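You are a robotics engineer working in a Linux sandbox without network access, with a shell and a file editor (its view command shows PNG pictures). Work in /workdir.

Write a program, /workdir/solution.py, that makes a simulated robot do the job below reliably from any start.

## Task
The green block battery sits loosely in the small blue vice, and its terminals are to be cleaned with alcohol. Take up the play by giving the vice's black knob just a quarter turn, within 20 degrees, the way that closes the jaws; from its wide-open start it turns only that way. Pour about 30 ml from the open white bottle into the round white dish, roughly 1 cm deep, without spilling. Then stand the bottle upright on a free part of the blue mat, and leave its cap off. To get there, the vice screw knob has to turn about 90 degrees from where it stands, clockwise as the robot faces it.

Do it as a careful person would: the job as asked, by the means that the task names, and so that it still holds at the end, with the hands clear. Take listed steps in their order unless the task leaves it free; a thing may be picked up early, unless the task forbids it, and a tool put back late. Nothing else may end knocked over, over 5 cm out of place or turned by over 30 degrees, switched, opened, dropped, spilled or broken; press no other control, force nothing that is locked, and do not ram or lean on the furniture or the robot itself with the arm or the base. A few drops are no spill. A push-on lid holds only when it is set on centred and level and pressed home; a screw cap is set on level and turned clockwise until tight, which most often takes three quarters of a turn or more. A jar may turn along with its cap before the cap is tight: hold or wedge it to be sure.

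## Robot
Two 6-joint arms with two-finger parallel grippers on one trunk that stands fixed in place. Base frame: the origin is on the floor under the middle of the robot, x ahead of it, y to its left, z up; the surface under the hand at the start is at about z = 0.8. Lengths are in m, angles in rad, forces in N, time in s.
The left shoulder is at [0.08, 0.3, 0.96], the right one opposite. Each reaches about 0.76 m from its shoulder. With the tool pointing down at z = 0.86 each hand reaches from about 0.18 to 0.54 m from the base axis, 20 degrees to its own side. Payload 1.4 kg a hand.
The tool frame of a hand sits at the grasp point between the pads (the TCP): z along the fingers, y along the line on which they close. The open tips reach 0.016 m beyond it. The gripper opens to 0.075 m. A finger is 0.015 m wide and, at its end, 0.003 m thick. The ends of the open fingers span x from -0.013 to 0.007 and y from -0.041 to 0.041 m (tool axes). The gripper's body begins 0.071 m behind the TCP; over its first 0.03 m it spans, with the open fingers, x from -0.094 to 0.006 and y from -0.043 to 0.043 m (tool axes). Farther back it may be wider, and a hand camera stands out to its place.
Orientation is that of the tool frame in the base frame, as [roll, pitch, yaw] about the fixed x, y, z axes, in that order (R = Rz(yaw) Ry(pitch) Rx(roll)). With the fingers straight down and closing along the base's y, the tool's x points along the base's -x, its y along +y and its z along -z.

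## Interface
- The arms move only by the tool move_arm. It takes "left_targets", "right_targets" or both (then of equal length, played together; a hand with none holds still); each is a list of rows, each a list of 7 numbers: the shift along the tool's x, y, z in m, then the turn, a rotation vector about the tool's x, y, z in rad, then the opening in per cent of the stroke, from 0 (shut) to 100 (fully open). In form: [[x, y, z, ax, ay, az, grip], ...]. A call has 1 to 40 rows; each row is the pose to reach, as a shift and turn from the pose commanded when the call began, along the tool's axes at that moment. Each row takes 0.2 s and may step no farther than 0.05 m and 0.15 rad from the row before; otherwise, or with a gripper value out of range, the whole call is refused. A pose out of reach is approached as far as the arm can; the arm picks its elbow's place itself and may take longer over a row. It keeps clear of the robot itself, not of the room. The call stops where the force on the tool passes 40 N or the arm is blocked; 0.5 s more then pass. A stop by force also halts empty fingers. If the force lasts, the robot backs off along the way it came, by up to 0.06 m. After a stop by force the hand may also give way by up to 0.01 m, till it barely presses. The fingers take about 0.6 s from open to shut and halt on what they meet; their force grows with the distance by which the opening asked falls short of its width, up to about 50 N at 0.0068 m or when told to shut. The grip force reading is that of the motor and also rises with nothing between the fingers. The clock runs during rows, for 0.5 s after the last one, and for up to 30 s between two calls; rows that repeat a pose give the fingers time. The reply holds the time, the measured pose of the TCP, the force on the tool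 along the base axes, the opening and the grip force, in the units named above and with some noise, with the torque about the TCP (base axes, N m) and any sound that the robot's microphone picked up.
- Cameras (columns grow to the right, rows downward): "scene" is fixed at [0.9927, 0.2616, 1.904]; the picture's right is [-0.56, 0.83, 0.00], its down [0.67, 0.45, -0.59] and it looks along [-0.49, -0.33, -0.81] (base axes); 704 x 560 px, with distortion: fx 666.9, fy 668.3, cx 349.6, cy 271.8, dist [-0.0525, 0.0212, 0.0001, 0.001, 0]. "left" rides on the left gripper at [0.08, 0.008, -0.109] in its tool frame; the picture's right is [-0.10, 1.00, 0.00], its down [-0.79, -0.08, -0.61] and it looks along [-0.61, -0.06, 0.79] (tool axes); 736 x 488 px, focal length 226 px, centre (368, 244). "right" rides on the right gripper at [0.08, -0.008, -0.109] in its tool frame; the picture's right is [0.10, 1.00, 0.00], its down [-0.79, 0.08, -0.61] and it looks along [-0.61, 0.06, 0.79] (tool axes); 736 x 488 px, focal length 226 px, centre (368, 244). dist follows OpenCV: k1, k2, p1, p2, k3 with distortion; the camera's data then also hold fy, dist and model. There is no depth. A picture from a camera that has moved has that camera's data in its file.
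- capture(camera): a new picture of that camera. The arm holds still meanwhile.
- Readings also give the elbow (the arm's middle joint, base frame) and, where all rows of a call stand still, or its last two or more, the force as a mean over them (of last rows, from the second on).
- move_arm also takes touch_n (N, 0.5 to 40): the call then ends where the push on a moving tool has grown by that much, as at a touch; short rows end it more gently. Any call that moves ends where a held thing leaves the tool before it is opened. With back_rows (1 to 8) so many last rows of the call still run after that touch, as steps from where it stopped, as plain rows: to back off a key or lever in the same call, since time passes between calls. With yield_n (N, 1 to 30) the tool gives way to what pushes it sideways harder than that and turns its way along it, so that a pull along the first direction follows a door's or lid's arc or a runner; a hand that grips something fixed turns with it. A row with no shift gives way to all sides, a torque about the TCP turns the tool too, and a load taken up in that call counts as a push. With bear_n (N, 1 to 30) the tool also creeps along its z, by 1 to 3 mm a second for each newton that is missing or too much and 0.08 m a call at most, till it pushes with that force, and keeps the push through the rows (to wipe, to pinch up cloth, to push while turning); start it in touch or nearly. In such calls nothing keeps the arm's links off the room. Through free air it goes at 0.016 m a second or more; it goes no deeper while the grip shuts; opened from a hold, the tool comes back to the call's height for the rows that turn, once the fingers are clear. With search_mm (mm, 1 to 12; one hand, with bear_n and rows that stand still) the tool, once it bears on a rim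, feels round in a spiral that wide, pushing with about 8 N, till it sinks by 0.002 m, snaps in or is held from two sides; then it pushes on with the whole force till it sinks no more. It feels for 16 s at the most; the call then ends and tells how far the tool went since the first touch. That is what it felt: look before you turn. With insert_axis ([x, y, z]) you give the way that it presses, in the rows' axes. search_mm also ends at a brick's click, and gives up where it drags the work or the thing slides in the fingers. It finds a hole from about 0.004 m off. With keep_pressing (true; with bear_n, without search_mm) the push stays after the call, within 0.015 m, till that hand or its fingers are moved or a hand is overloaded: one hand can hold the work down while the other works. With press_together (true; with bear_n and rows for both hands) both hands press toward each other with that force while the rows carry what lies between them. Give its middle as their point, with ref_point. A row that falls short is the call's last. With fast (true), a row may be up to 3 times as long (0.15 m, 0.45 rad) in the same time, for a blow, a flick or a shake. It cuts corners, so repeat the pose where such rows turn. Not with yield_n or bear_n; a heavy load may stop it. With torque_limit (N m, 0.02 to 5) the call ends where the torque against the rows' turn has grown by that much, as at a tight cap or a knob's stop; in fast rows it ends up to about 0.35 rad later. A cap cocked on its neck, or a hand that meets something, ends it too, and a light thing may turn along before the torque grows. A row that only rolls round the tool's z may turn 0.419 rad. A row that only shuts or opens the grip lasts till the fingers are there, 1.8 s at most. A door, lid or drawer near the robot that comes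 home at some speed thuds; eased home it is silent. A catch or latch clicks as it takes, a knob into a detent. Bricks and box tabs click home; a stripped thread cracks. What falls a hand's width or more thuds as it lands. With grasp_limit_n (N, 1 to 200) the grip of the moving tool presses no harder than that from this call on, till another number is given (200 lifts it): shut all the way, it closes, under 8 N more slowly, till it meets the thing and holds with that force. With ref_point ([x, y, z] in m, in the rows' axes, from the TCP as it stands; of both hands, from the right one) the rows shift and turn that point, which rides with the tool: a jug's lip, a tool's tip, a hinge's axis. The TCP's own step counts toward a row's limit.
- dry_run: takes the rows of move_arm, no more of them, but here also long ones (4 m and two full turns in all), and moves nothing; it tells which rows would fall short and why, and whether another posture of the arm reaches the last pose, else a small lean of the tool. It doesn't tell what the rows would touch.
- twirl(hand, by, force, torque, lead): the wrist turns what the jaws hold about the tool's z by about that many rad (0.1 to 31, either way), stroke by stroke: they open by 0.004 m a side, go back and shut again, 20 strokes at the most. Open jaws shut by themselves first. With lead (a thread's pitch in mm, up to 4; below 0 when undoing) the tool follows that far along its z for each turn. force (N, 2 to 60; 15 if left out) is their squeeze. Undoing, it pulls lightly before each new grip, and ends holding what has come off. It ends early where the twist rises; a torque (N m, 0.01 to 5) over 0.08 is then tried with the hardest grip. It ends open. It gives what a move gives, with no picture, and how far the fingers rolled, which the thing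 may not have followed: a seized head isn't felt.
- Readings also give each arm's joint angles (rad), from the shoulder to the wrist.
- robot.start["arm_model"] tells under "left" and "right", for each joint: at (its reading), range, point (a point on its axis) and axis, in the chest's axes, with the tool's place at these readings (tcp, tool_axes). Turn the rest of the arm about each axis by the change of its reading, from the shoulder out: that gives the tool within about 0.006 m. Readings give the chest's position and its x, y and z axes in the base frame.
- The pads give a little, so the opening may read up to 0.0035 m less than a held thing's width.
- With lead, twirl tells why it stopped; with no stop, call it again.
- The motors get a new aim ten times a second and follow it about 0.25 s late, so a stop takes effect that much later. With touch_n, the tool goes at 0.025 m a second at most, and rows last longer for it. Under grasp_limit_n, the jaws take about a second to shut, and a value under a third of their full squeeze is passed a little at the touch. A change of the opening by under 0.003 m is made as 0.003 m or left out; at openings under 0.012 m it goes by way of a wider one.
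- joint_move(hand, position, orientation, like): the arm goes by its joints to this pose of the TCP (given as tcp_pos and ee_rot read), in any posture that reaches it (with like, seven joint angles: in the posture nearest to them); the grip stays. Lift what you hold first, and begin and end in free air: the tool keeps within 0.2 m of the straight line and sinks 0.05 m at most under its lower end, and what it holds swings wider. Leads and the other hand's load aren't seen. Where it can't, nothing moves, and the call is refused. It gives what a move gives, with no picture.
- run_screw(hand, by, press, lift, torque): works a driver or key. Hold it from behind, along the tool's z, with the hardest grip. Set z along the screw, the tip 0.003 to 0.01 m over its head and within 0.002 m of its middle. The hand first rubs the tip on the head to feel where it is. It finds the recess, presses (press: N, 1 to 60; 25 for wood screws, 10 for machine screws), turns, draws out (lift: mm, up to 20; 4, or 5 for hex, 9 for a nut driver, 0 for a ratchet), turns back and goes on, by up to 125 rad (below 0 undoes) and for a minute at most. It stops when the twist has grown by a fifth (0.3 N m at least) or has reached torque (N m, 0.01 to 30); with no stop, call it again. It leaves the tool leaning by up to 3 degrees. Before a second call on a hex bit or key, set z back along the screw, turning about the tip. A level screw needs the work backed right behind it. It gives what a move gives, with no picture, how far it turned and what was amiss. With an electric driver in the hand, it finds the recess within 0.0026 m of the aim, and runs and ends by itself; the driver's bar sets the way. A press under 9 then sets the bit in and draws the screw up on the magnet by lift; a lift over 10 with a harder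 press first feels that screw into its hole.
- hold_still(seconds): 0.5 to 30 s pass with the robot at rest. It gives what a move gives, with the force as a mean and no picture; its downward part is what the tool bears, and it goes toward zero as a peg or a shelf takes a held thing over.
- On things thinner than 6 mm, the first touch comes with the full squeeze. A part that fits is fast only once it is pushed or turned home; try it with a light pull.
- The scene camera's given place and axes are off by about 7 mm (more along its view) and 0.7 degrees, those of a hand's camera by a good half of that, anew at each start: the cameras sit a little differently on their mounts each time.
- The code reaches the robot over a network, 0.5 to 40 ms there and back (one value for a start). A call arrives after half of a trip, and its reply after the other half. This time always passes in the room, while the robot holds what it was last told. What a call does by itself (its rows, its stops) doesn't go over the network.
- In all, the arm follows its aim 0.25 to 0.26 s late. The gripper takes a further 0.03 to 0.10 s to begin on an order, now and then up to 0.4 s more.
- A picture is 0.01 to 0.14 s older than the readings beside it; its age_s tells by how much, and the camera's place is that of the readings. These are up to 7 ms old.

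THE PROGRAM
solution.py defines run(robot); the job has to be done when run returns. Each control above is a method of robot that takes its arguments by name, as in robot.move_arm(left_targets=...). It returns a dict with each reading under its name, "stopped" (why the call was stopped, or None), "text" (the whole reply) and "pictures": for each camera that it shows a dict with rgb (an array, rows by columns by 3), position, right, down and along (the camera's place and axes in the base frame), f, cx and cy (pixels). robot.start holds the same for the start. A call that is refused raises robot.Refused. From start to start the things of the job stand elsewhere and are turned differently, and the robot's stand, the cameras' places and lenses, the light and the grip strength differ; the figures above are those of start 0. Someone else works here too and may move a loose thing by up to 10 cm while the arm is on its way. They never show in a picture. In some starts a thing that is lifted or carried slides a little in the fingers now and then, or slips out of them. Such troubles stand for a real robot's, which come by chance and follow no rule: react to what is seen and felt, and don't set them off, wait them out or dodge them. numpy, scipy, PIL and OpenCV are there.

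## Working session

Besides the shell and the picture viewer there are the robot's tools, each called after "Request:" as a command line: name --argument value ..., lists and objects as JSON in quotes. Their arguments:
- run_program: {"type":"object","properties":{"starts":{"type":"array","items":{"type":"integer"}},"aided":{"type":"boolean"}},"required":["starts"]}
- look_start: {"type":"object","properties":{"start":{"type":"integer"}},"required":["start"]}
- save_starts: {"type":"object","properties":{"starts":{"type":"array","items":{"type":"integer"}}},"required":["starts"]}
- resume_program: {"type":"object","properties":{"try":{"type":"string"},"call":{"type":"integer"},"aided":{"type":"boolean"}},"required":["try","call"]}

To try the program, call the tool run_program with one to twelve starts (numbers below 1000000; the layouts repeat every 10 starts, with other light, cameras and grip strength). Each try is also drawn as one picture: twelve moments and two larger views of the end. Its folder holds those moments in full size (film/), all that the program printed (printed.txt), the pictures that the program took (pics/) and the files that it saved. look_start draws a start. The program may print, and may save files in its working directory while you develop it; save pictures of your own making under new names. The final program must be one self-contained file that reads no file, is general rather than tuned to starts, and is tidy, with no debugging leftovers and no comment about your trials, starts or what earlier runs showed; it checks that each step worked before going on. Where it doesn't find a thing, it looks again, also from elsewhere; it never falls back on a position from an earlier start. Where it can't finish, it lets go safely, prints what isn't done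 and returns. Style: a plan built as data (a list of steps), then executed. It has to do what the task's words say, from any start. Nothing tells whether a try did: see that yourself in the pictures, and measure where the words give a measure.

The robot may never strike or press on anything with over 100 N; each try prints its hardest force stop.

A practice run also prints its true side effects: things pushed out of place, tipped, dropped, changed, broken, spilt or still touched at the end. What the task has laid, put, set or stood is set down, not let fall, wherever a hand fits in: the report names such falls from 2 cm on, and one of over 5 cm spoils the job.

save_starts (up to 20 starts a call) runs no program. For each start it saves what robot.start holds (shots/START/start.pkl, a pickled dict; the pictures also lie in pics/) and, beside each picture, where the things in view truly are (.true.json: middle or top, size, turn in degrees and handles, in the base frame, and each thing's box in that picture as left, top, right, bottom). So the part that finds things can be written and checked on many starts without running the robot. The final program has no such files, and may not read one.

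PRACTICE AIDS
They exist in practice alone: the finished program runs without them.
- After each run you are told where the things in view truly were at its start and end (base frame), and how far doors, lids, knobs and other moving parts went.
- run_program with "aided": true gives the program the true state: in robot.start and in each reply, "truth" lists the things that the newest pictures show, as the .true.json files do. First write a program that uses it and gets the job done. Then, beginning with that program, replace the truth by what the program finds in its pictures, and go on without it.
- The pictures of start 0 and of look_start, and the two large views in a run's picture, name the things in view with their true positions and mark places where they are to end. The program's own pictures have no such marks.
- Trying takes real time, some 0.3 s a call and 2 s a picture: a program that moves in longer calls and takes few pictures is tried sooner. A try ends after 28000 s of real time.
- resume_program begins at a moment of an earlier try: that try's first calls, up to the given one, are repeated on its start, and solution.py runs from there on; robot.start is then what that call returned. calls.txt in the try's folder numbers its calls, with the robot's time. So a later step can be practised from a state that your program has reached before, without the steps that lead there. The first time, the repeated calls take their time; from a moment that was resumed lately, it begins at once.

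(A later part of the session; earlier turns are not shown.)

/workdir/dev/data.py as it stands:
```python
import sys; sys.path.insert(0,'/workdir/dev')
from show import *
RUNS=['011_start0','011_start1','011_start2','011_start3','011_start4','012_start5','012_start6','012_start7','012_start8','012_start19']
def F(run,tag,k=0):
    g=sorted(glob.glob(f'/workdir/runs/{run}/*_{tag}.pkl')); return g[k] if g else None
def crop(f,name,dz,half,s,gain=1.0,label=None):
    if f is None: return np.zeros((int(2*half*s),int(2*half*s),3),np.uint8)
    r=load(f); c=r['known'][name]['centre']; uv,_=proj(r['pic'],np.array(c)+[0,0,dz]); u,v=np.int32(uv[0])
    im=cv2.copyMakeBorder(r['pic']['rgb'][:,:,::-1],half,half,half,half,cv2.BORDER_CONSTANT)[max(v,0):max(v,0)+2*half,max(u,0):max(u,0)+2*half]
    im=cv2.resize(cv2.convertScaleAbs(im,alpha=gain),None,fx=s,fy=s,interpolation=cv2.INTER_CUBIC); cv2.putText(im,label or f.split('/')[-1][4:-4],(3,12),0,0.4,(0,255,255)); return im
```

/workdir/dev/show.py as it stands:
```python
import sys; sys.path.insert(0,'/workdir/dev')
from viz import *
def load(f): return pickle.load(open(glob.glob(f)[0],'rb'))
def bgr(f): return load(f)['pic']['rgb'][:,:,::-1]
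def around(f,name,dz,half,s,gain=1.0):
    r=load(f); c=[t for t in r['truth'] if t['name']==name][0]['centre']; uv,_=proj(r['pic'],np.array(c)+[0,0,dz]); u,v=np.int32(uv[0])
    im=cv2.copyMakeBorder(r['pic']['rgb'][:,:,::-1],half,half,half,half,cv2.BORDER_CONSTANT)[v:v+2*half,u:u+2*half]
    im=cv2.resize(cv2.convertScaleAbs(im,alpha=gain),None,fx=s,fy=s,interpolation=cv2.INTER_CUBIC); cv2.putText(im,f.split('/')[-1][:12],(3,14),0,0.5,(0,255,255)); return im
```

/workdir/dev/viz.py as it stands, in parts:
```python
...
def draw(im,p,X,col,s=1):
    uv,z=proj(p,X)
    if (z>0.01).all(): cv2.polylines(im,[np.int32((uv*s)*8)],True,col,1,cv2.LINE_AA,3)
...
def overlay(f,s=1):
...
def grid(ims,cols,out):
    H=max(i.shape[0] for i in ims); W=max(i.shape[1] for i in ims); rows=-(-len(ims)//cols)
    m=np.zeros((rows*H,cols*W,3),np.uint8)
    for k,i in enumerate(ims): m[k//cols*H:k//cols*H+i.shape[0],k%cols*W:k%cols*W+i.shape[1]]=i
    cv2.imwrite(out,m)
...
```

View /tmp/a.png

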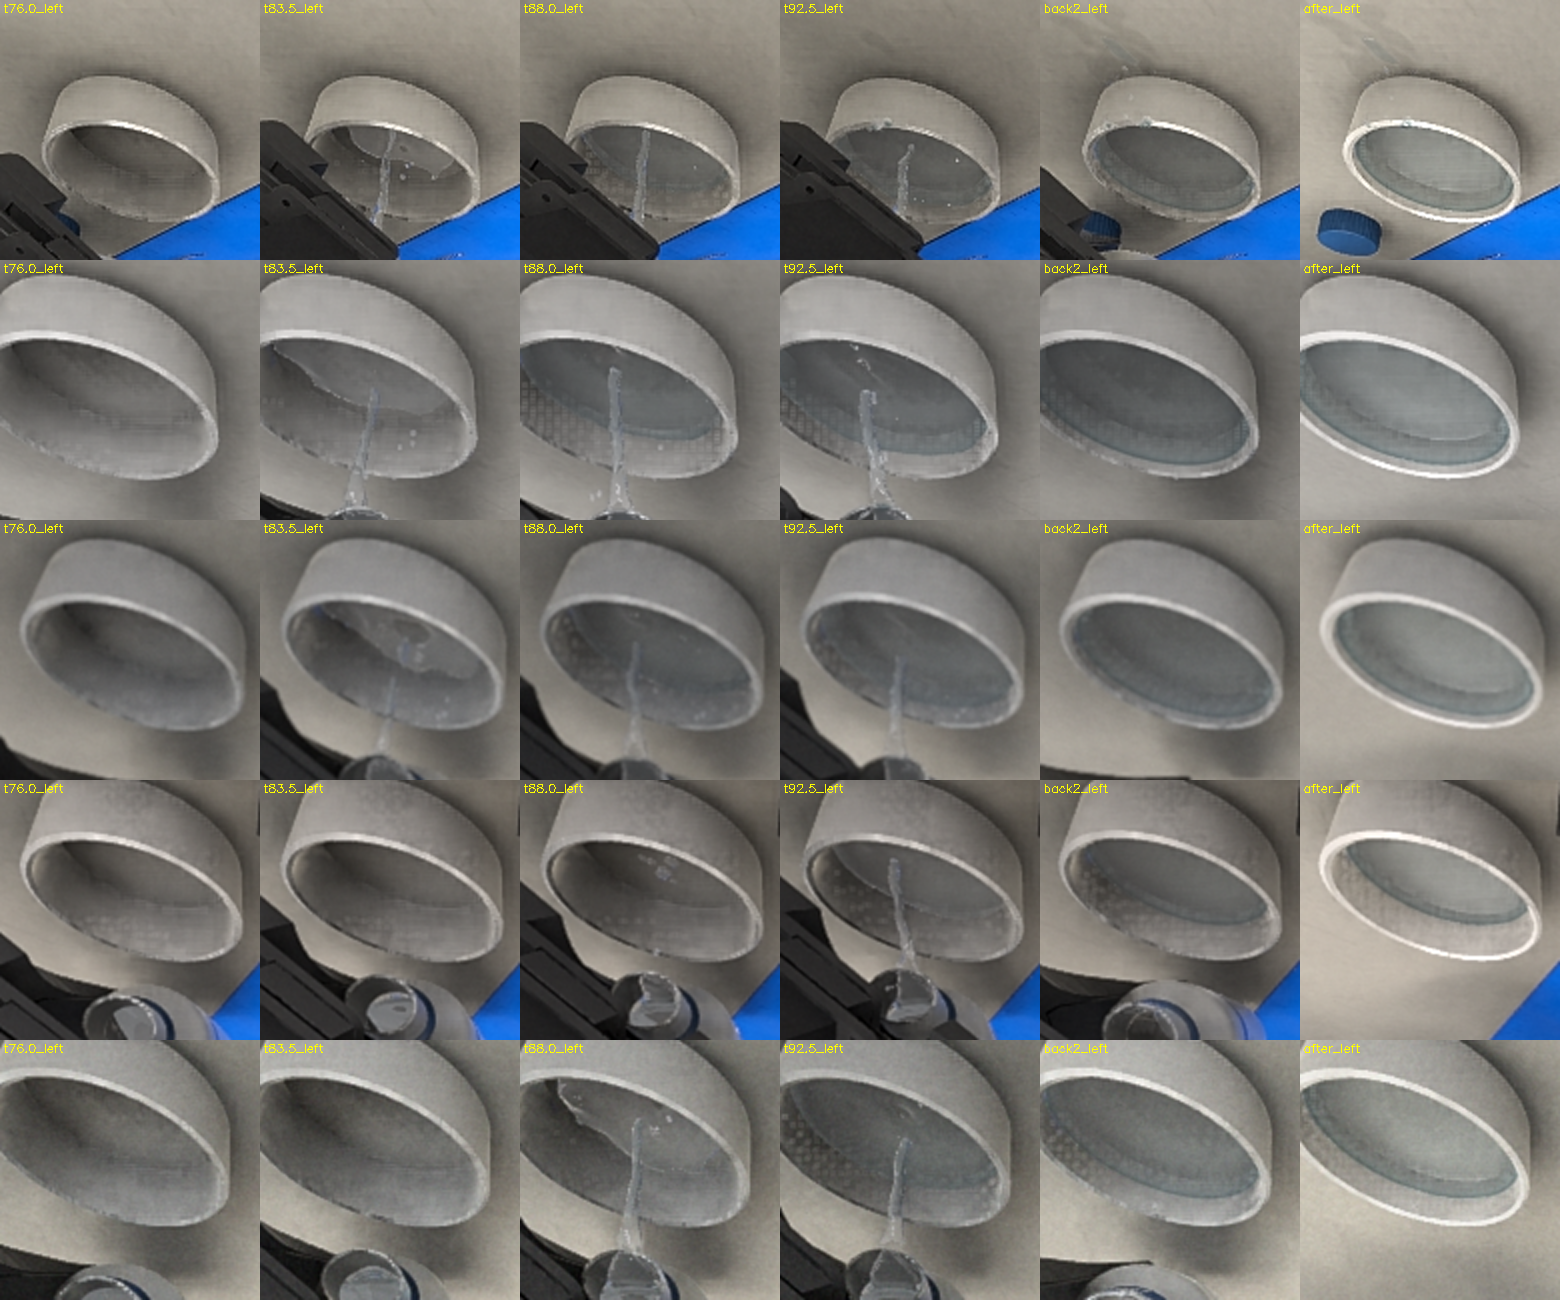

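View /tmp/b.png

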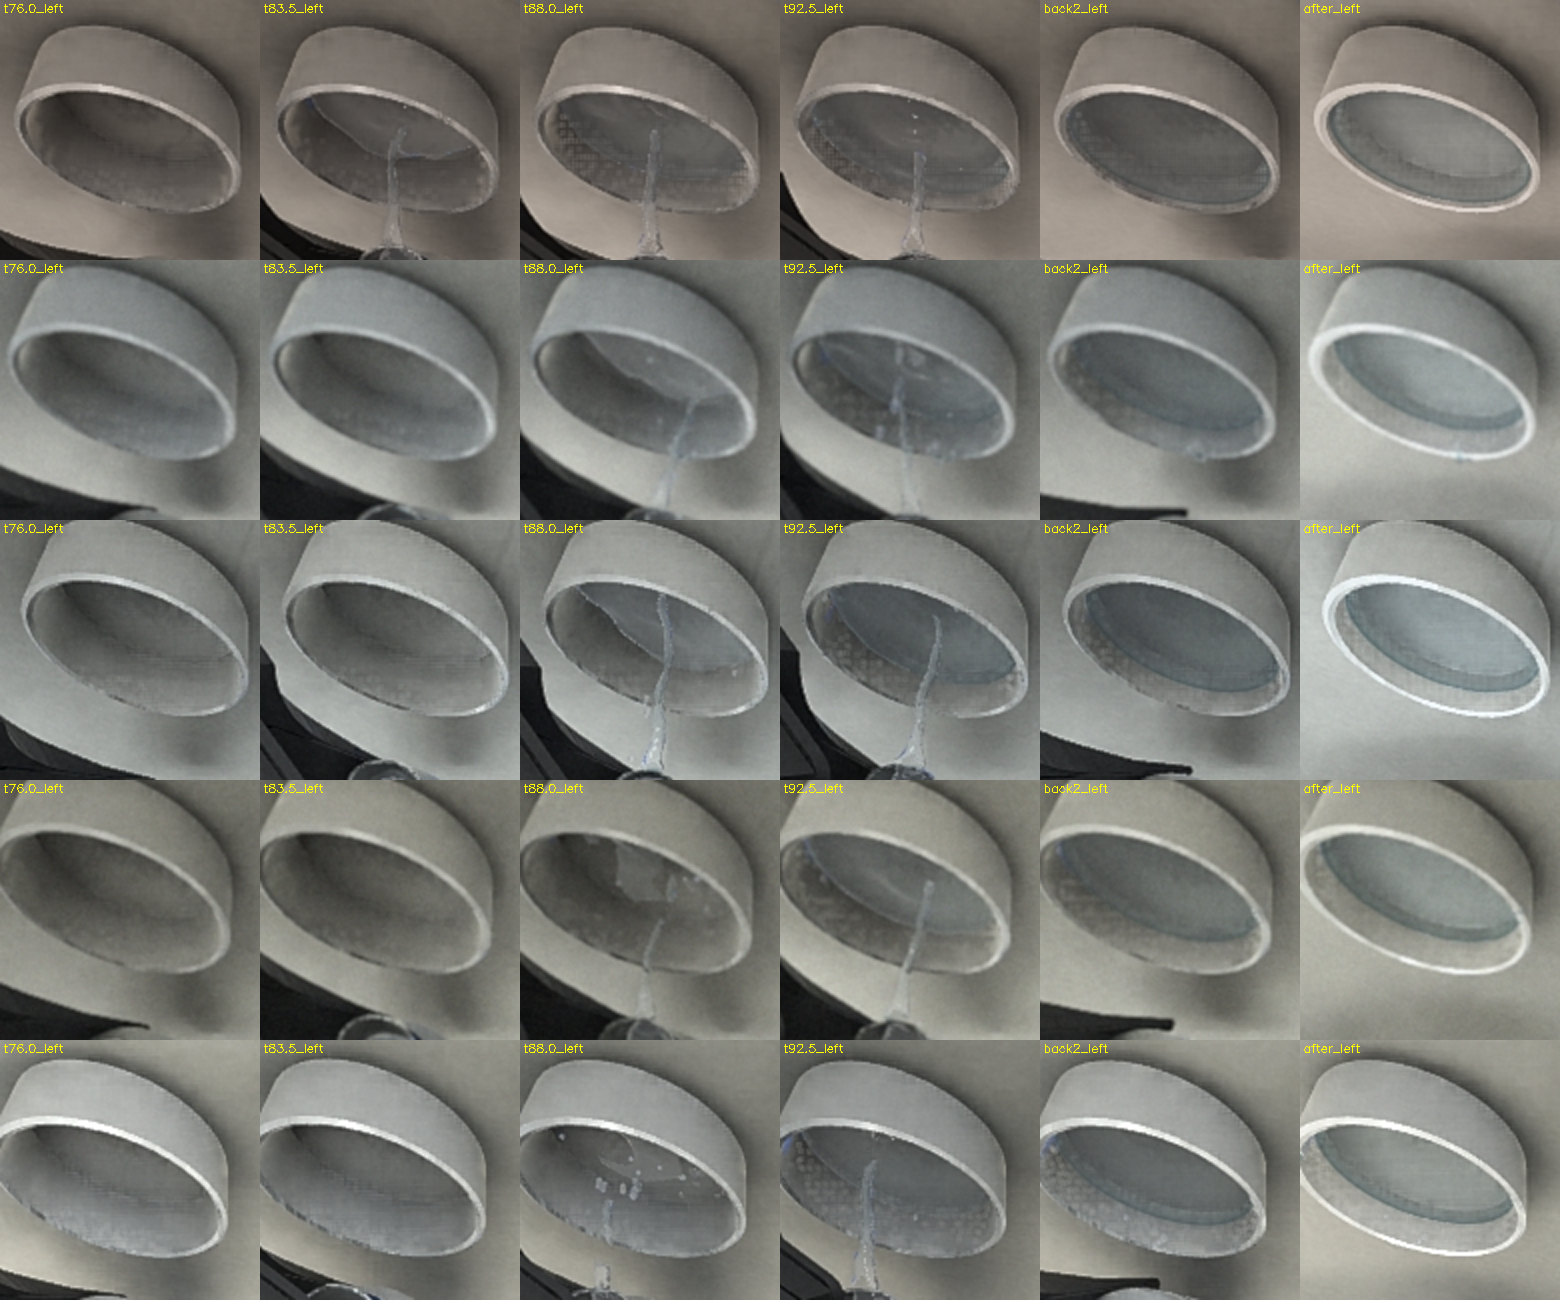

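```bash
cd /workdir; python - <<'EOF'
import sys; sys.path.insert(0,'/workdir/dev')
from data import *
ims=[]
for run in (RUNS[0],RUNS[3],RUNS[6]):
    for tag in ('bottlefar_right','bottlehigh_right','bottlenear_right','held_right','wait_right','t50_right','t70_right','hold_right','overmat_right'):
        ims.append(cv2.resize(overlay(F(run,tag)),None,fx=0.7,fy=0.7,interpolation=cv2.INTER_AREA))
grid(ims[:9]+ims[18:21],3,'/tmp/a.png'); grid(ims[9:18]+ims[22:25],3,'/tmp/b.png')
EOF
```

```text
(no output)
```

View /tmp/a.png

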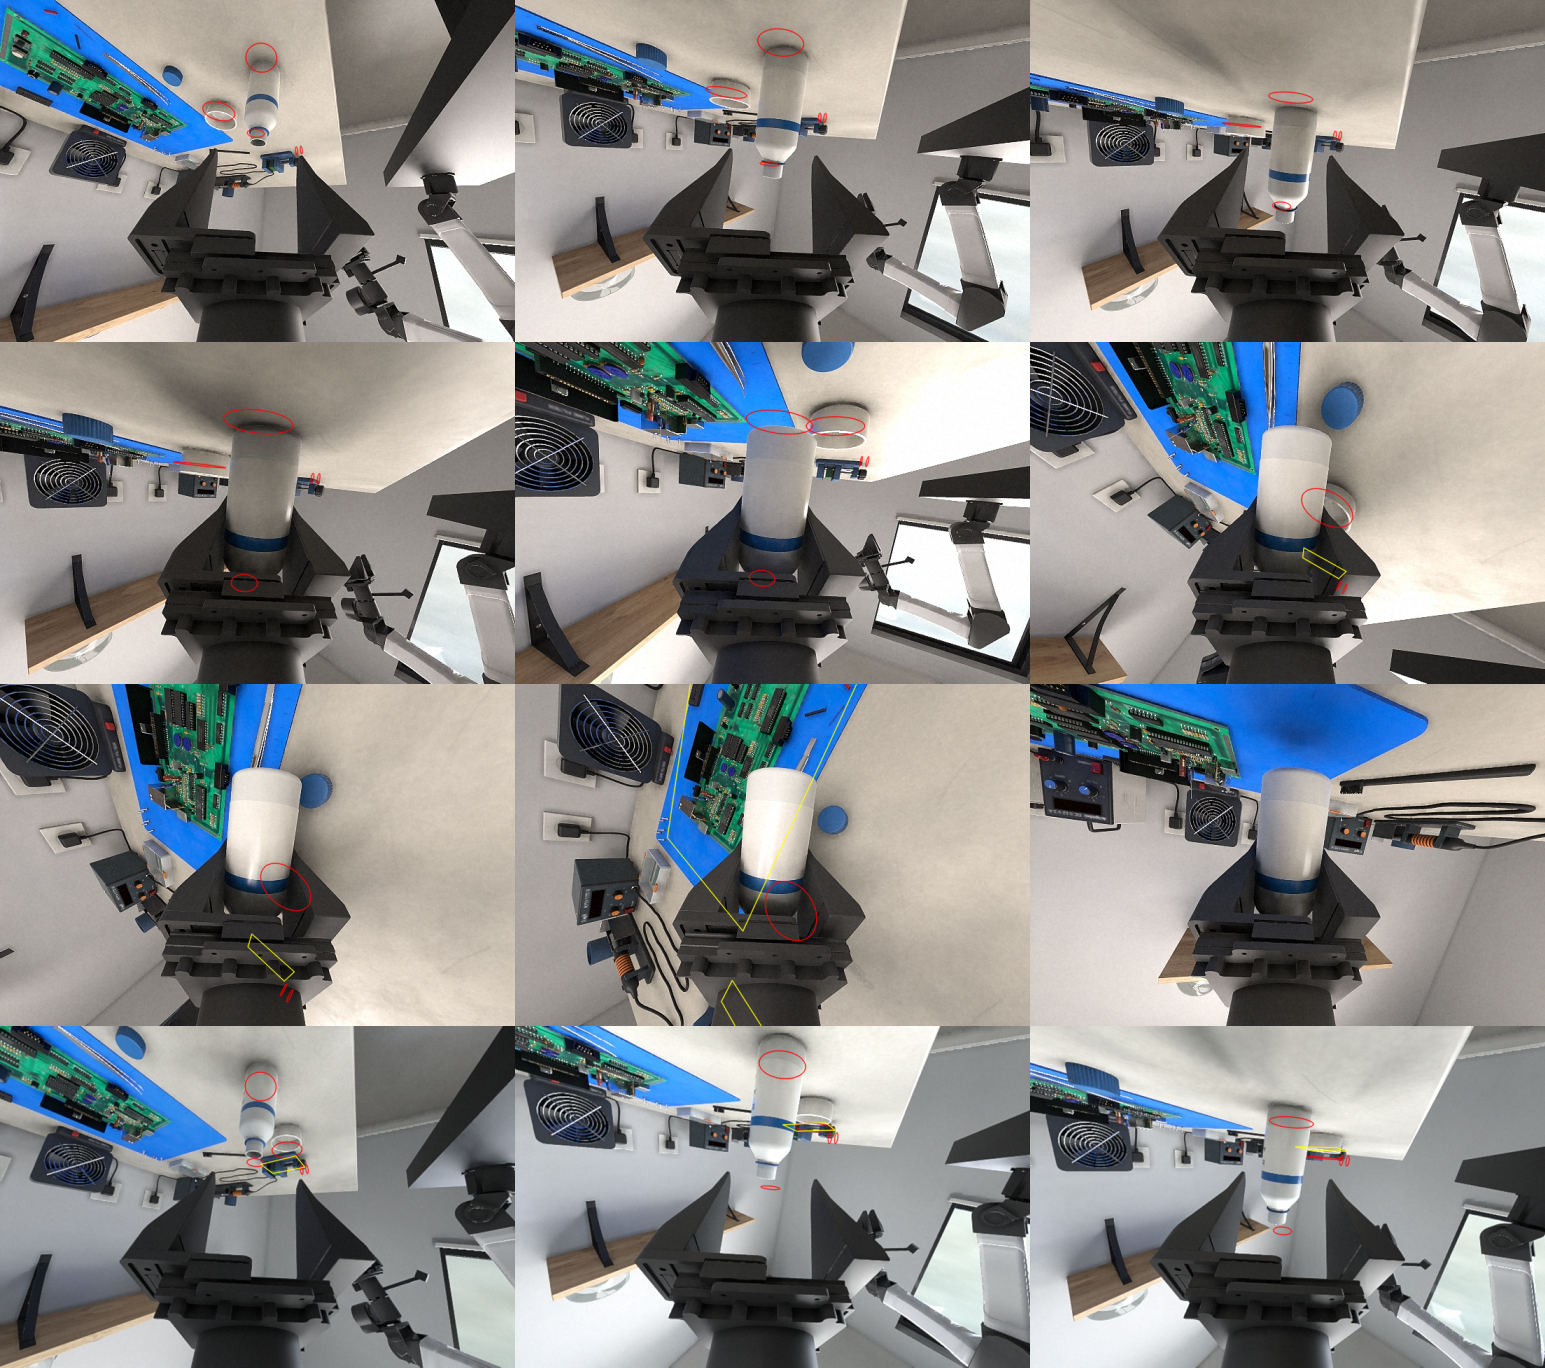

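View /tmp/b.png

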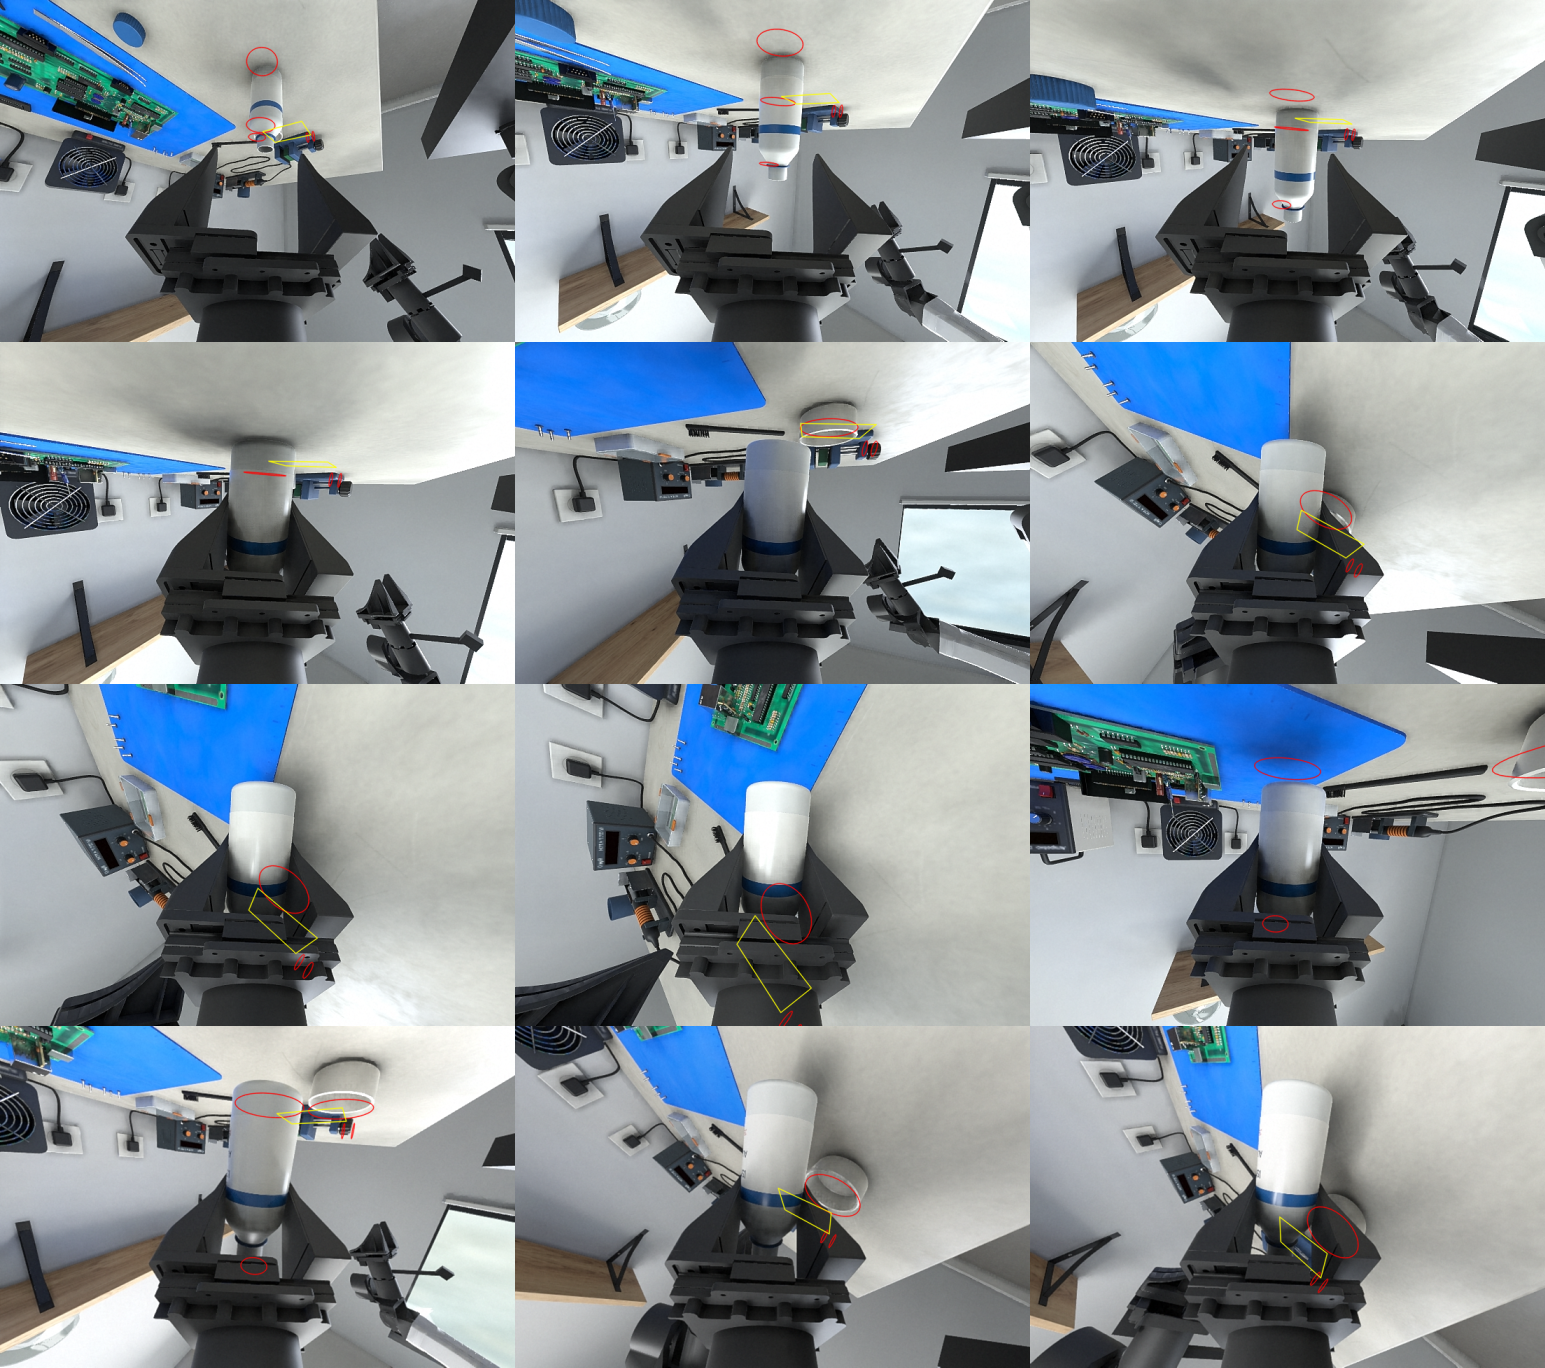

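```bash
cd /workdir; python - <<'EOF'
import sys; sys.path.insert(0,'/workdir/dev')
from data import *
from scipy.spatial.transform import Rotation as Ro
np.set_printoptions(precision=4,suppress=True,linewidth=200)
ims=[]
for s in range(20):
    st=pickle.load(open(f'shots/{s}/start.pkl','rb'))
    for side in ('left','right'):
        p=st['pictures'][side]; Rm=Ro.from_euler('xyz',st[side+'_ee_rot']).as_matrix(); t=np.array(st[side+'_tcp_pos'])
        if side=='right': print(s,side,Rm.T@(p['position']-t),Rm.T@p['along'],Rm.T@p['right'],p['f'],p['cx'],p['cy'],p['rgb'].shape,[k for k in p if k not in('rgb','position','along','right','down','f','cx','cy')])
        if s<12 and side=='right':
            im=cv2.resize(p['rgb'][:,:,::-1],None,fx=1.5,fy=1.5,interpolation=cv2.INTER_CUBIC)
            for sg in(-1,1):
                P=np.array([[-0.013,sg*.0375,.016],[0.002,sg*.0375,.016],[0.002,sg*.041,.016],[-0.013,sg*.041,.016]])@Rm.T+t
                draw(im,p,P,(0,0,255),1.5)
            cy,cx=int(p['cy']*1.5),int(p['cx']*1.5)
            ims.append(cv2.convertScaleAbs(im[cy-100:cy+250,cx-280:cx+240],alpha=1.4))
grid(ims,3,'/tmp/a.png')
EOF
```

```text
0 right [ 0.0807 -0.0074 -0.1095] [-0.6089  0.0597  0.7911] [0.0985 0.9951 0.0007] 225.6 368.0 244.0 (488, 736, 3) ['age_s']
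1 right [ 0.0808 -0.0082 -0.1095] [-0.6096  0.0591  0.7906] [0.0984 0.9951 0.0016] 225.6 368.0 244.0 (488, 736, 3) ['age_s']
2 right [ 0.0805 -0.0081 -0.1093] [-0.6076  0.0593  0.792 ] [ 0.0969  0.9954 -0.0002] 225.6 368.0 244.0 (488, 736, 3) ['age_s']
3 right [ 0.0793 -0.0078 -0.1096] [-0.6098  0.0598  0.7904] [ 0.0965  0.9953 -0.001 ] 225.6 368.0 244.0 (488, 736, 3) ['age_s']
4 right [ 0.0806 -0.0088 -0.1093] [-0.6092  0.0589  0.7908] [0.0975 0.9952 0.001 ] 225.6 368.0 244.0 (488, 736, 3) ['age_s']
5 right [ 0.0806 -0.0077 -0.1091] [-0.6086  0.0603  0.7911] [ 0.0976  0.9953 -0.0008] 225.6 368.0 244.0 (488, 736, 3) ['age_s']
6 right [ 0.0798 -0.0075 -0.1093] [-0.6094  0.0606  0.7905] [ 0.098   0.9952 -0.0007] 225.6 368.0 244.0 (488, 736, 3) ['age_s']
7 right [ 0.081  -0.0077 -0.1096] [-0.6087  0.0597  0.7912] [0.0976 0.9952 0.    ] 225.6 368.0 244.0 (488, 736, 3) ['age_s']
8 right [ 0.0808 -0.0075 -0.1096] [-0.609   0.0587  0.7909] [0.097  0.9953 0.0009] 225.6 368.0 244.0 (488, 736, 3) ['age_s']
9 right [ 0.08   -0.0072 -0.1093] [-0.6086  0.0587  0.7913] [0.097  0.9953 0.0008] 225.6 368.0 244.0 (488, 736, 3) ['age_s']
10 right [ 0.0798 -0.0083 -0.1095] [-0.6085  0.0592  0.7914] [0.0975 0.9952 0.0006] 225.6 368.0 244.0 (488, 736, 3) ['age_s']
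11 right [ 0.0803 -0.0086 -0.1095] [-0.6095  0.0601  0.7905] [0.0981 0.9951 0.0001] 225.6 368.0 244.0 (488, 736, 3) ['age_s']
12 right [ 0.0805 -0.0075 -0.1095] [-0.608   0.0599  0.7916] [0.0982 0.9952 0.0001] 225.6 368.0 244.0 (488, 736, 3) ['age_s']
13 right [ 0.0793 -0.0083 -0.1096] [-0.6089  0.061   0.7909] [ 0.0985  0.9951 -0.0009] 225.6 368.0 244.0 (488, 736, 3) ['age_s']
14 right [ 0.0798 -0.0073 -0.1094] [-0.6095  0.0597  0.7906] [ 0.0972  0.9953 -0.0002] 225.6 368.0 244.0 (488, 736, 3) ['age_s']
15 right [ 0.08   -0.0072 -0.1097] [-0.6104  0.0598  0.7898] [ 0.0967  0.9953 -0.0006] 225.6 368.0 244.0 (488, 736, 3) ['age_s']
16 right [ 0.08   -0.0071 -0.1096] [-0.6097  0.0599  0.7904] [ 0.0977  0.9952 -0.0001] 225.6 368.0 244.0 (488, 736, 3) ['age_s']
17 right [ 0.0807 -0.007  -0.1092] [-0.609   0.0586  0.791 ] [0.0959 0.9954 0.0001] 225.6 368.0 244.0 (488, 736, 3) ['age_s']
18 right [ 0.0801 -0.0072 -0.1095] [-0.6087  0.0587  0.7912] [0.0975 0.9952 0.0011] 225.6 368.0 244.0 (488, 736, 3) ['age_s']
19 right [ 0.0802 -0.0085 -0.1092] [-0.6118  0.0583  0.7888] [0.0965 0.9954 0.0012] 225.6 368.0 244.0 (488, 736, 3) ['age_s']
```

View /tmp/a.png

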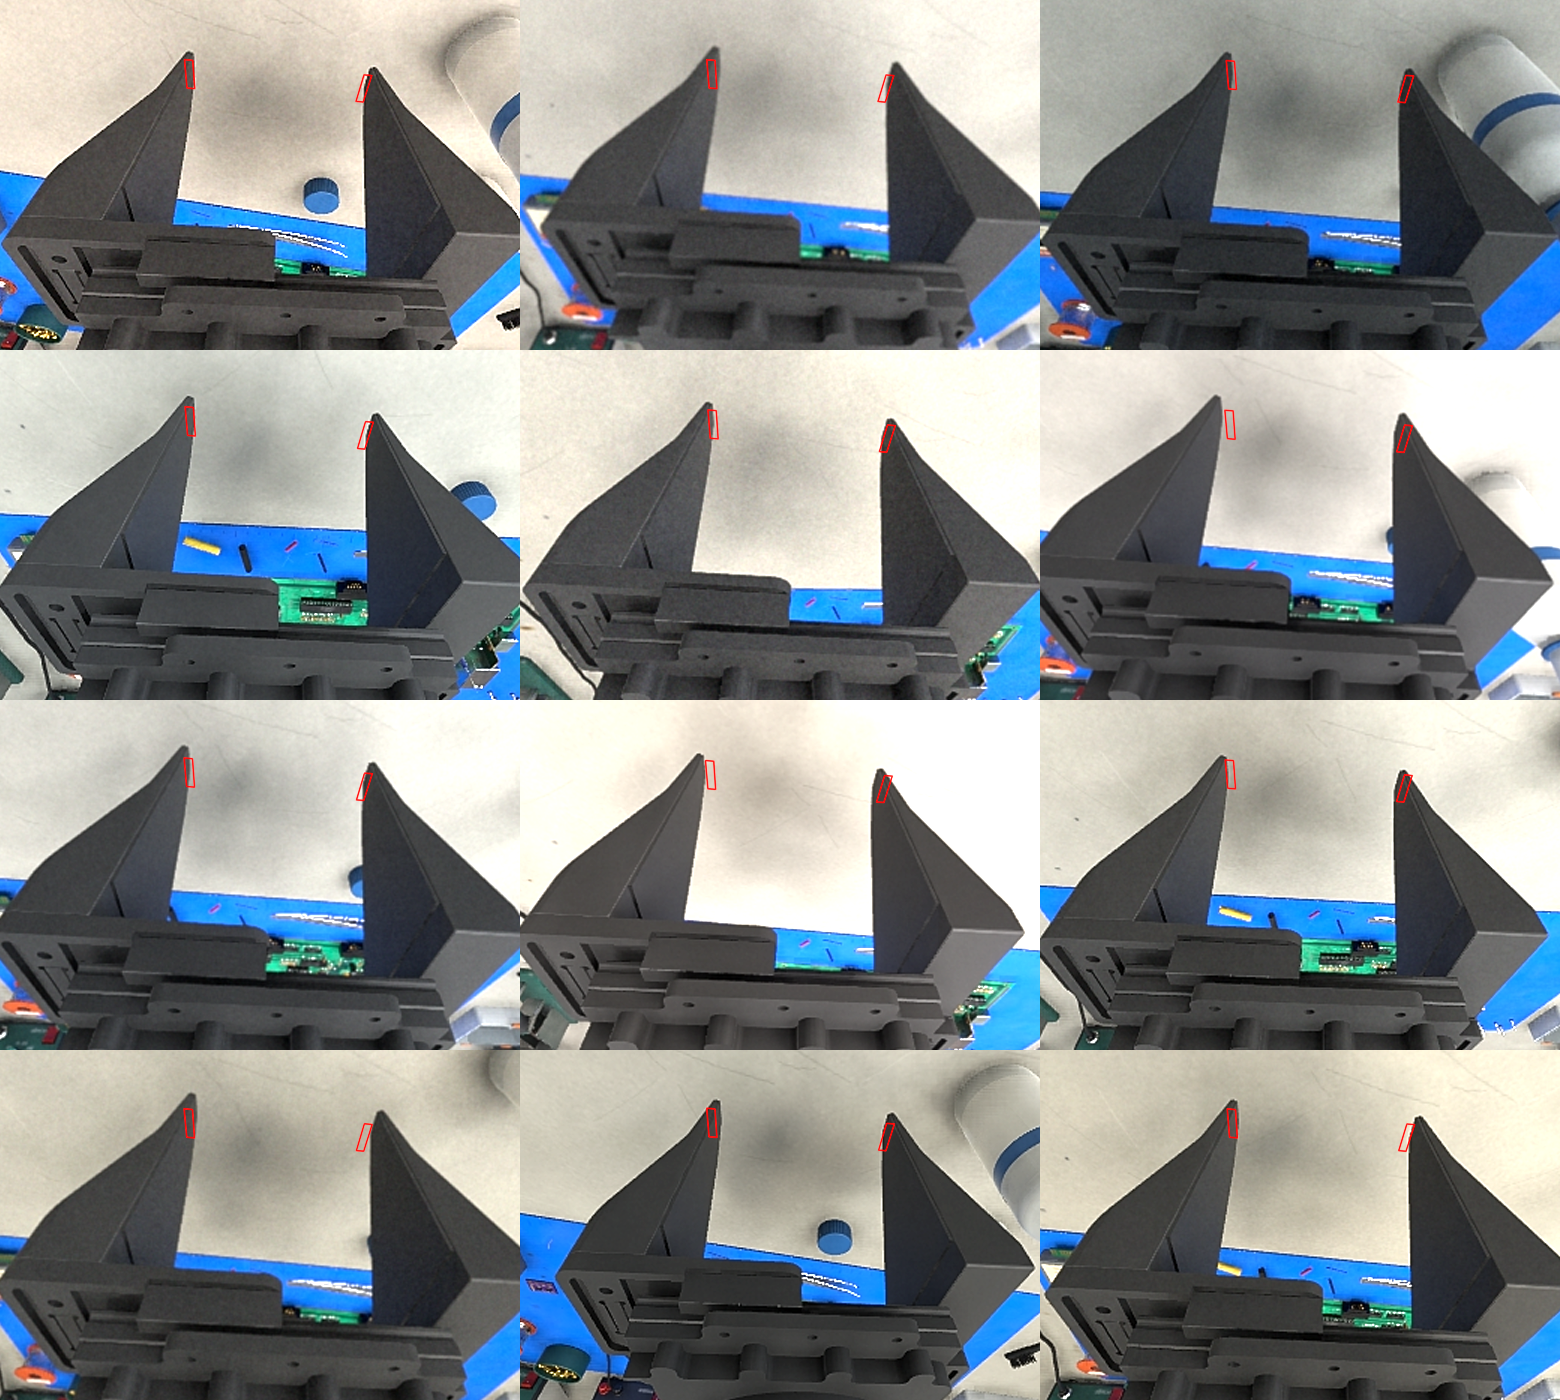

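```bash
cd /workdir; python - <<'EOF'
import sys; sys.path.insert(0,'/workdir/dev')
from data import *
ims=[]
for run in (RUNS[1],RUNS[3],RUNS[7]):
    for tag in ('close40_left','close55_left'):
        ims.append(crop(F(run,tag),'solvent dish',0.01,100,2.6))
grid(ims,3,'/tmp/a.png')
ims=[]
for run in (RUNS[0],RUNS[3],RUNS[7]):
    for tag in ('vice90_left','vice35_left','vice0_left'):
        ims.append(crop(F(run,tag),'vice screw knob',0.0,100,2.5,1.3))
grid(ims,3,'/tmp/b.png')
EOF
```

```text
(no output)
```

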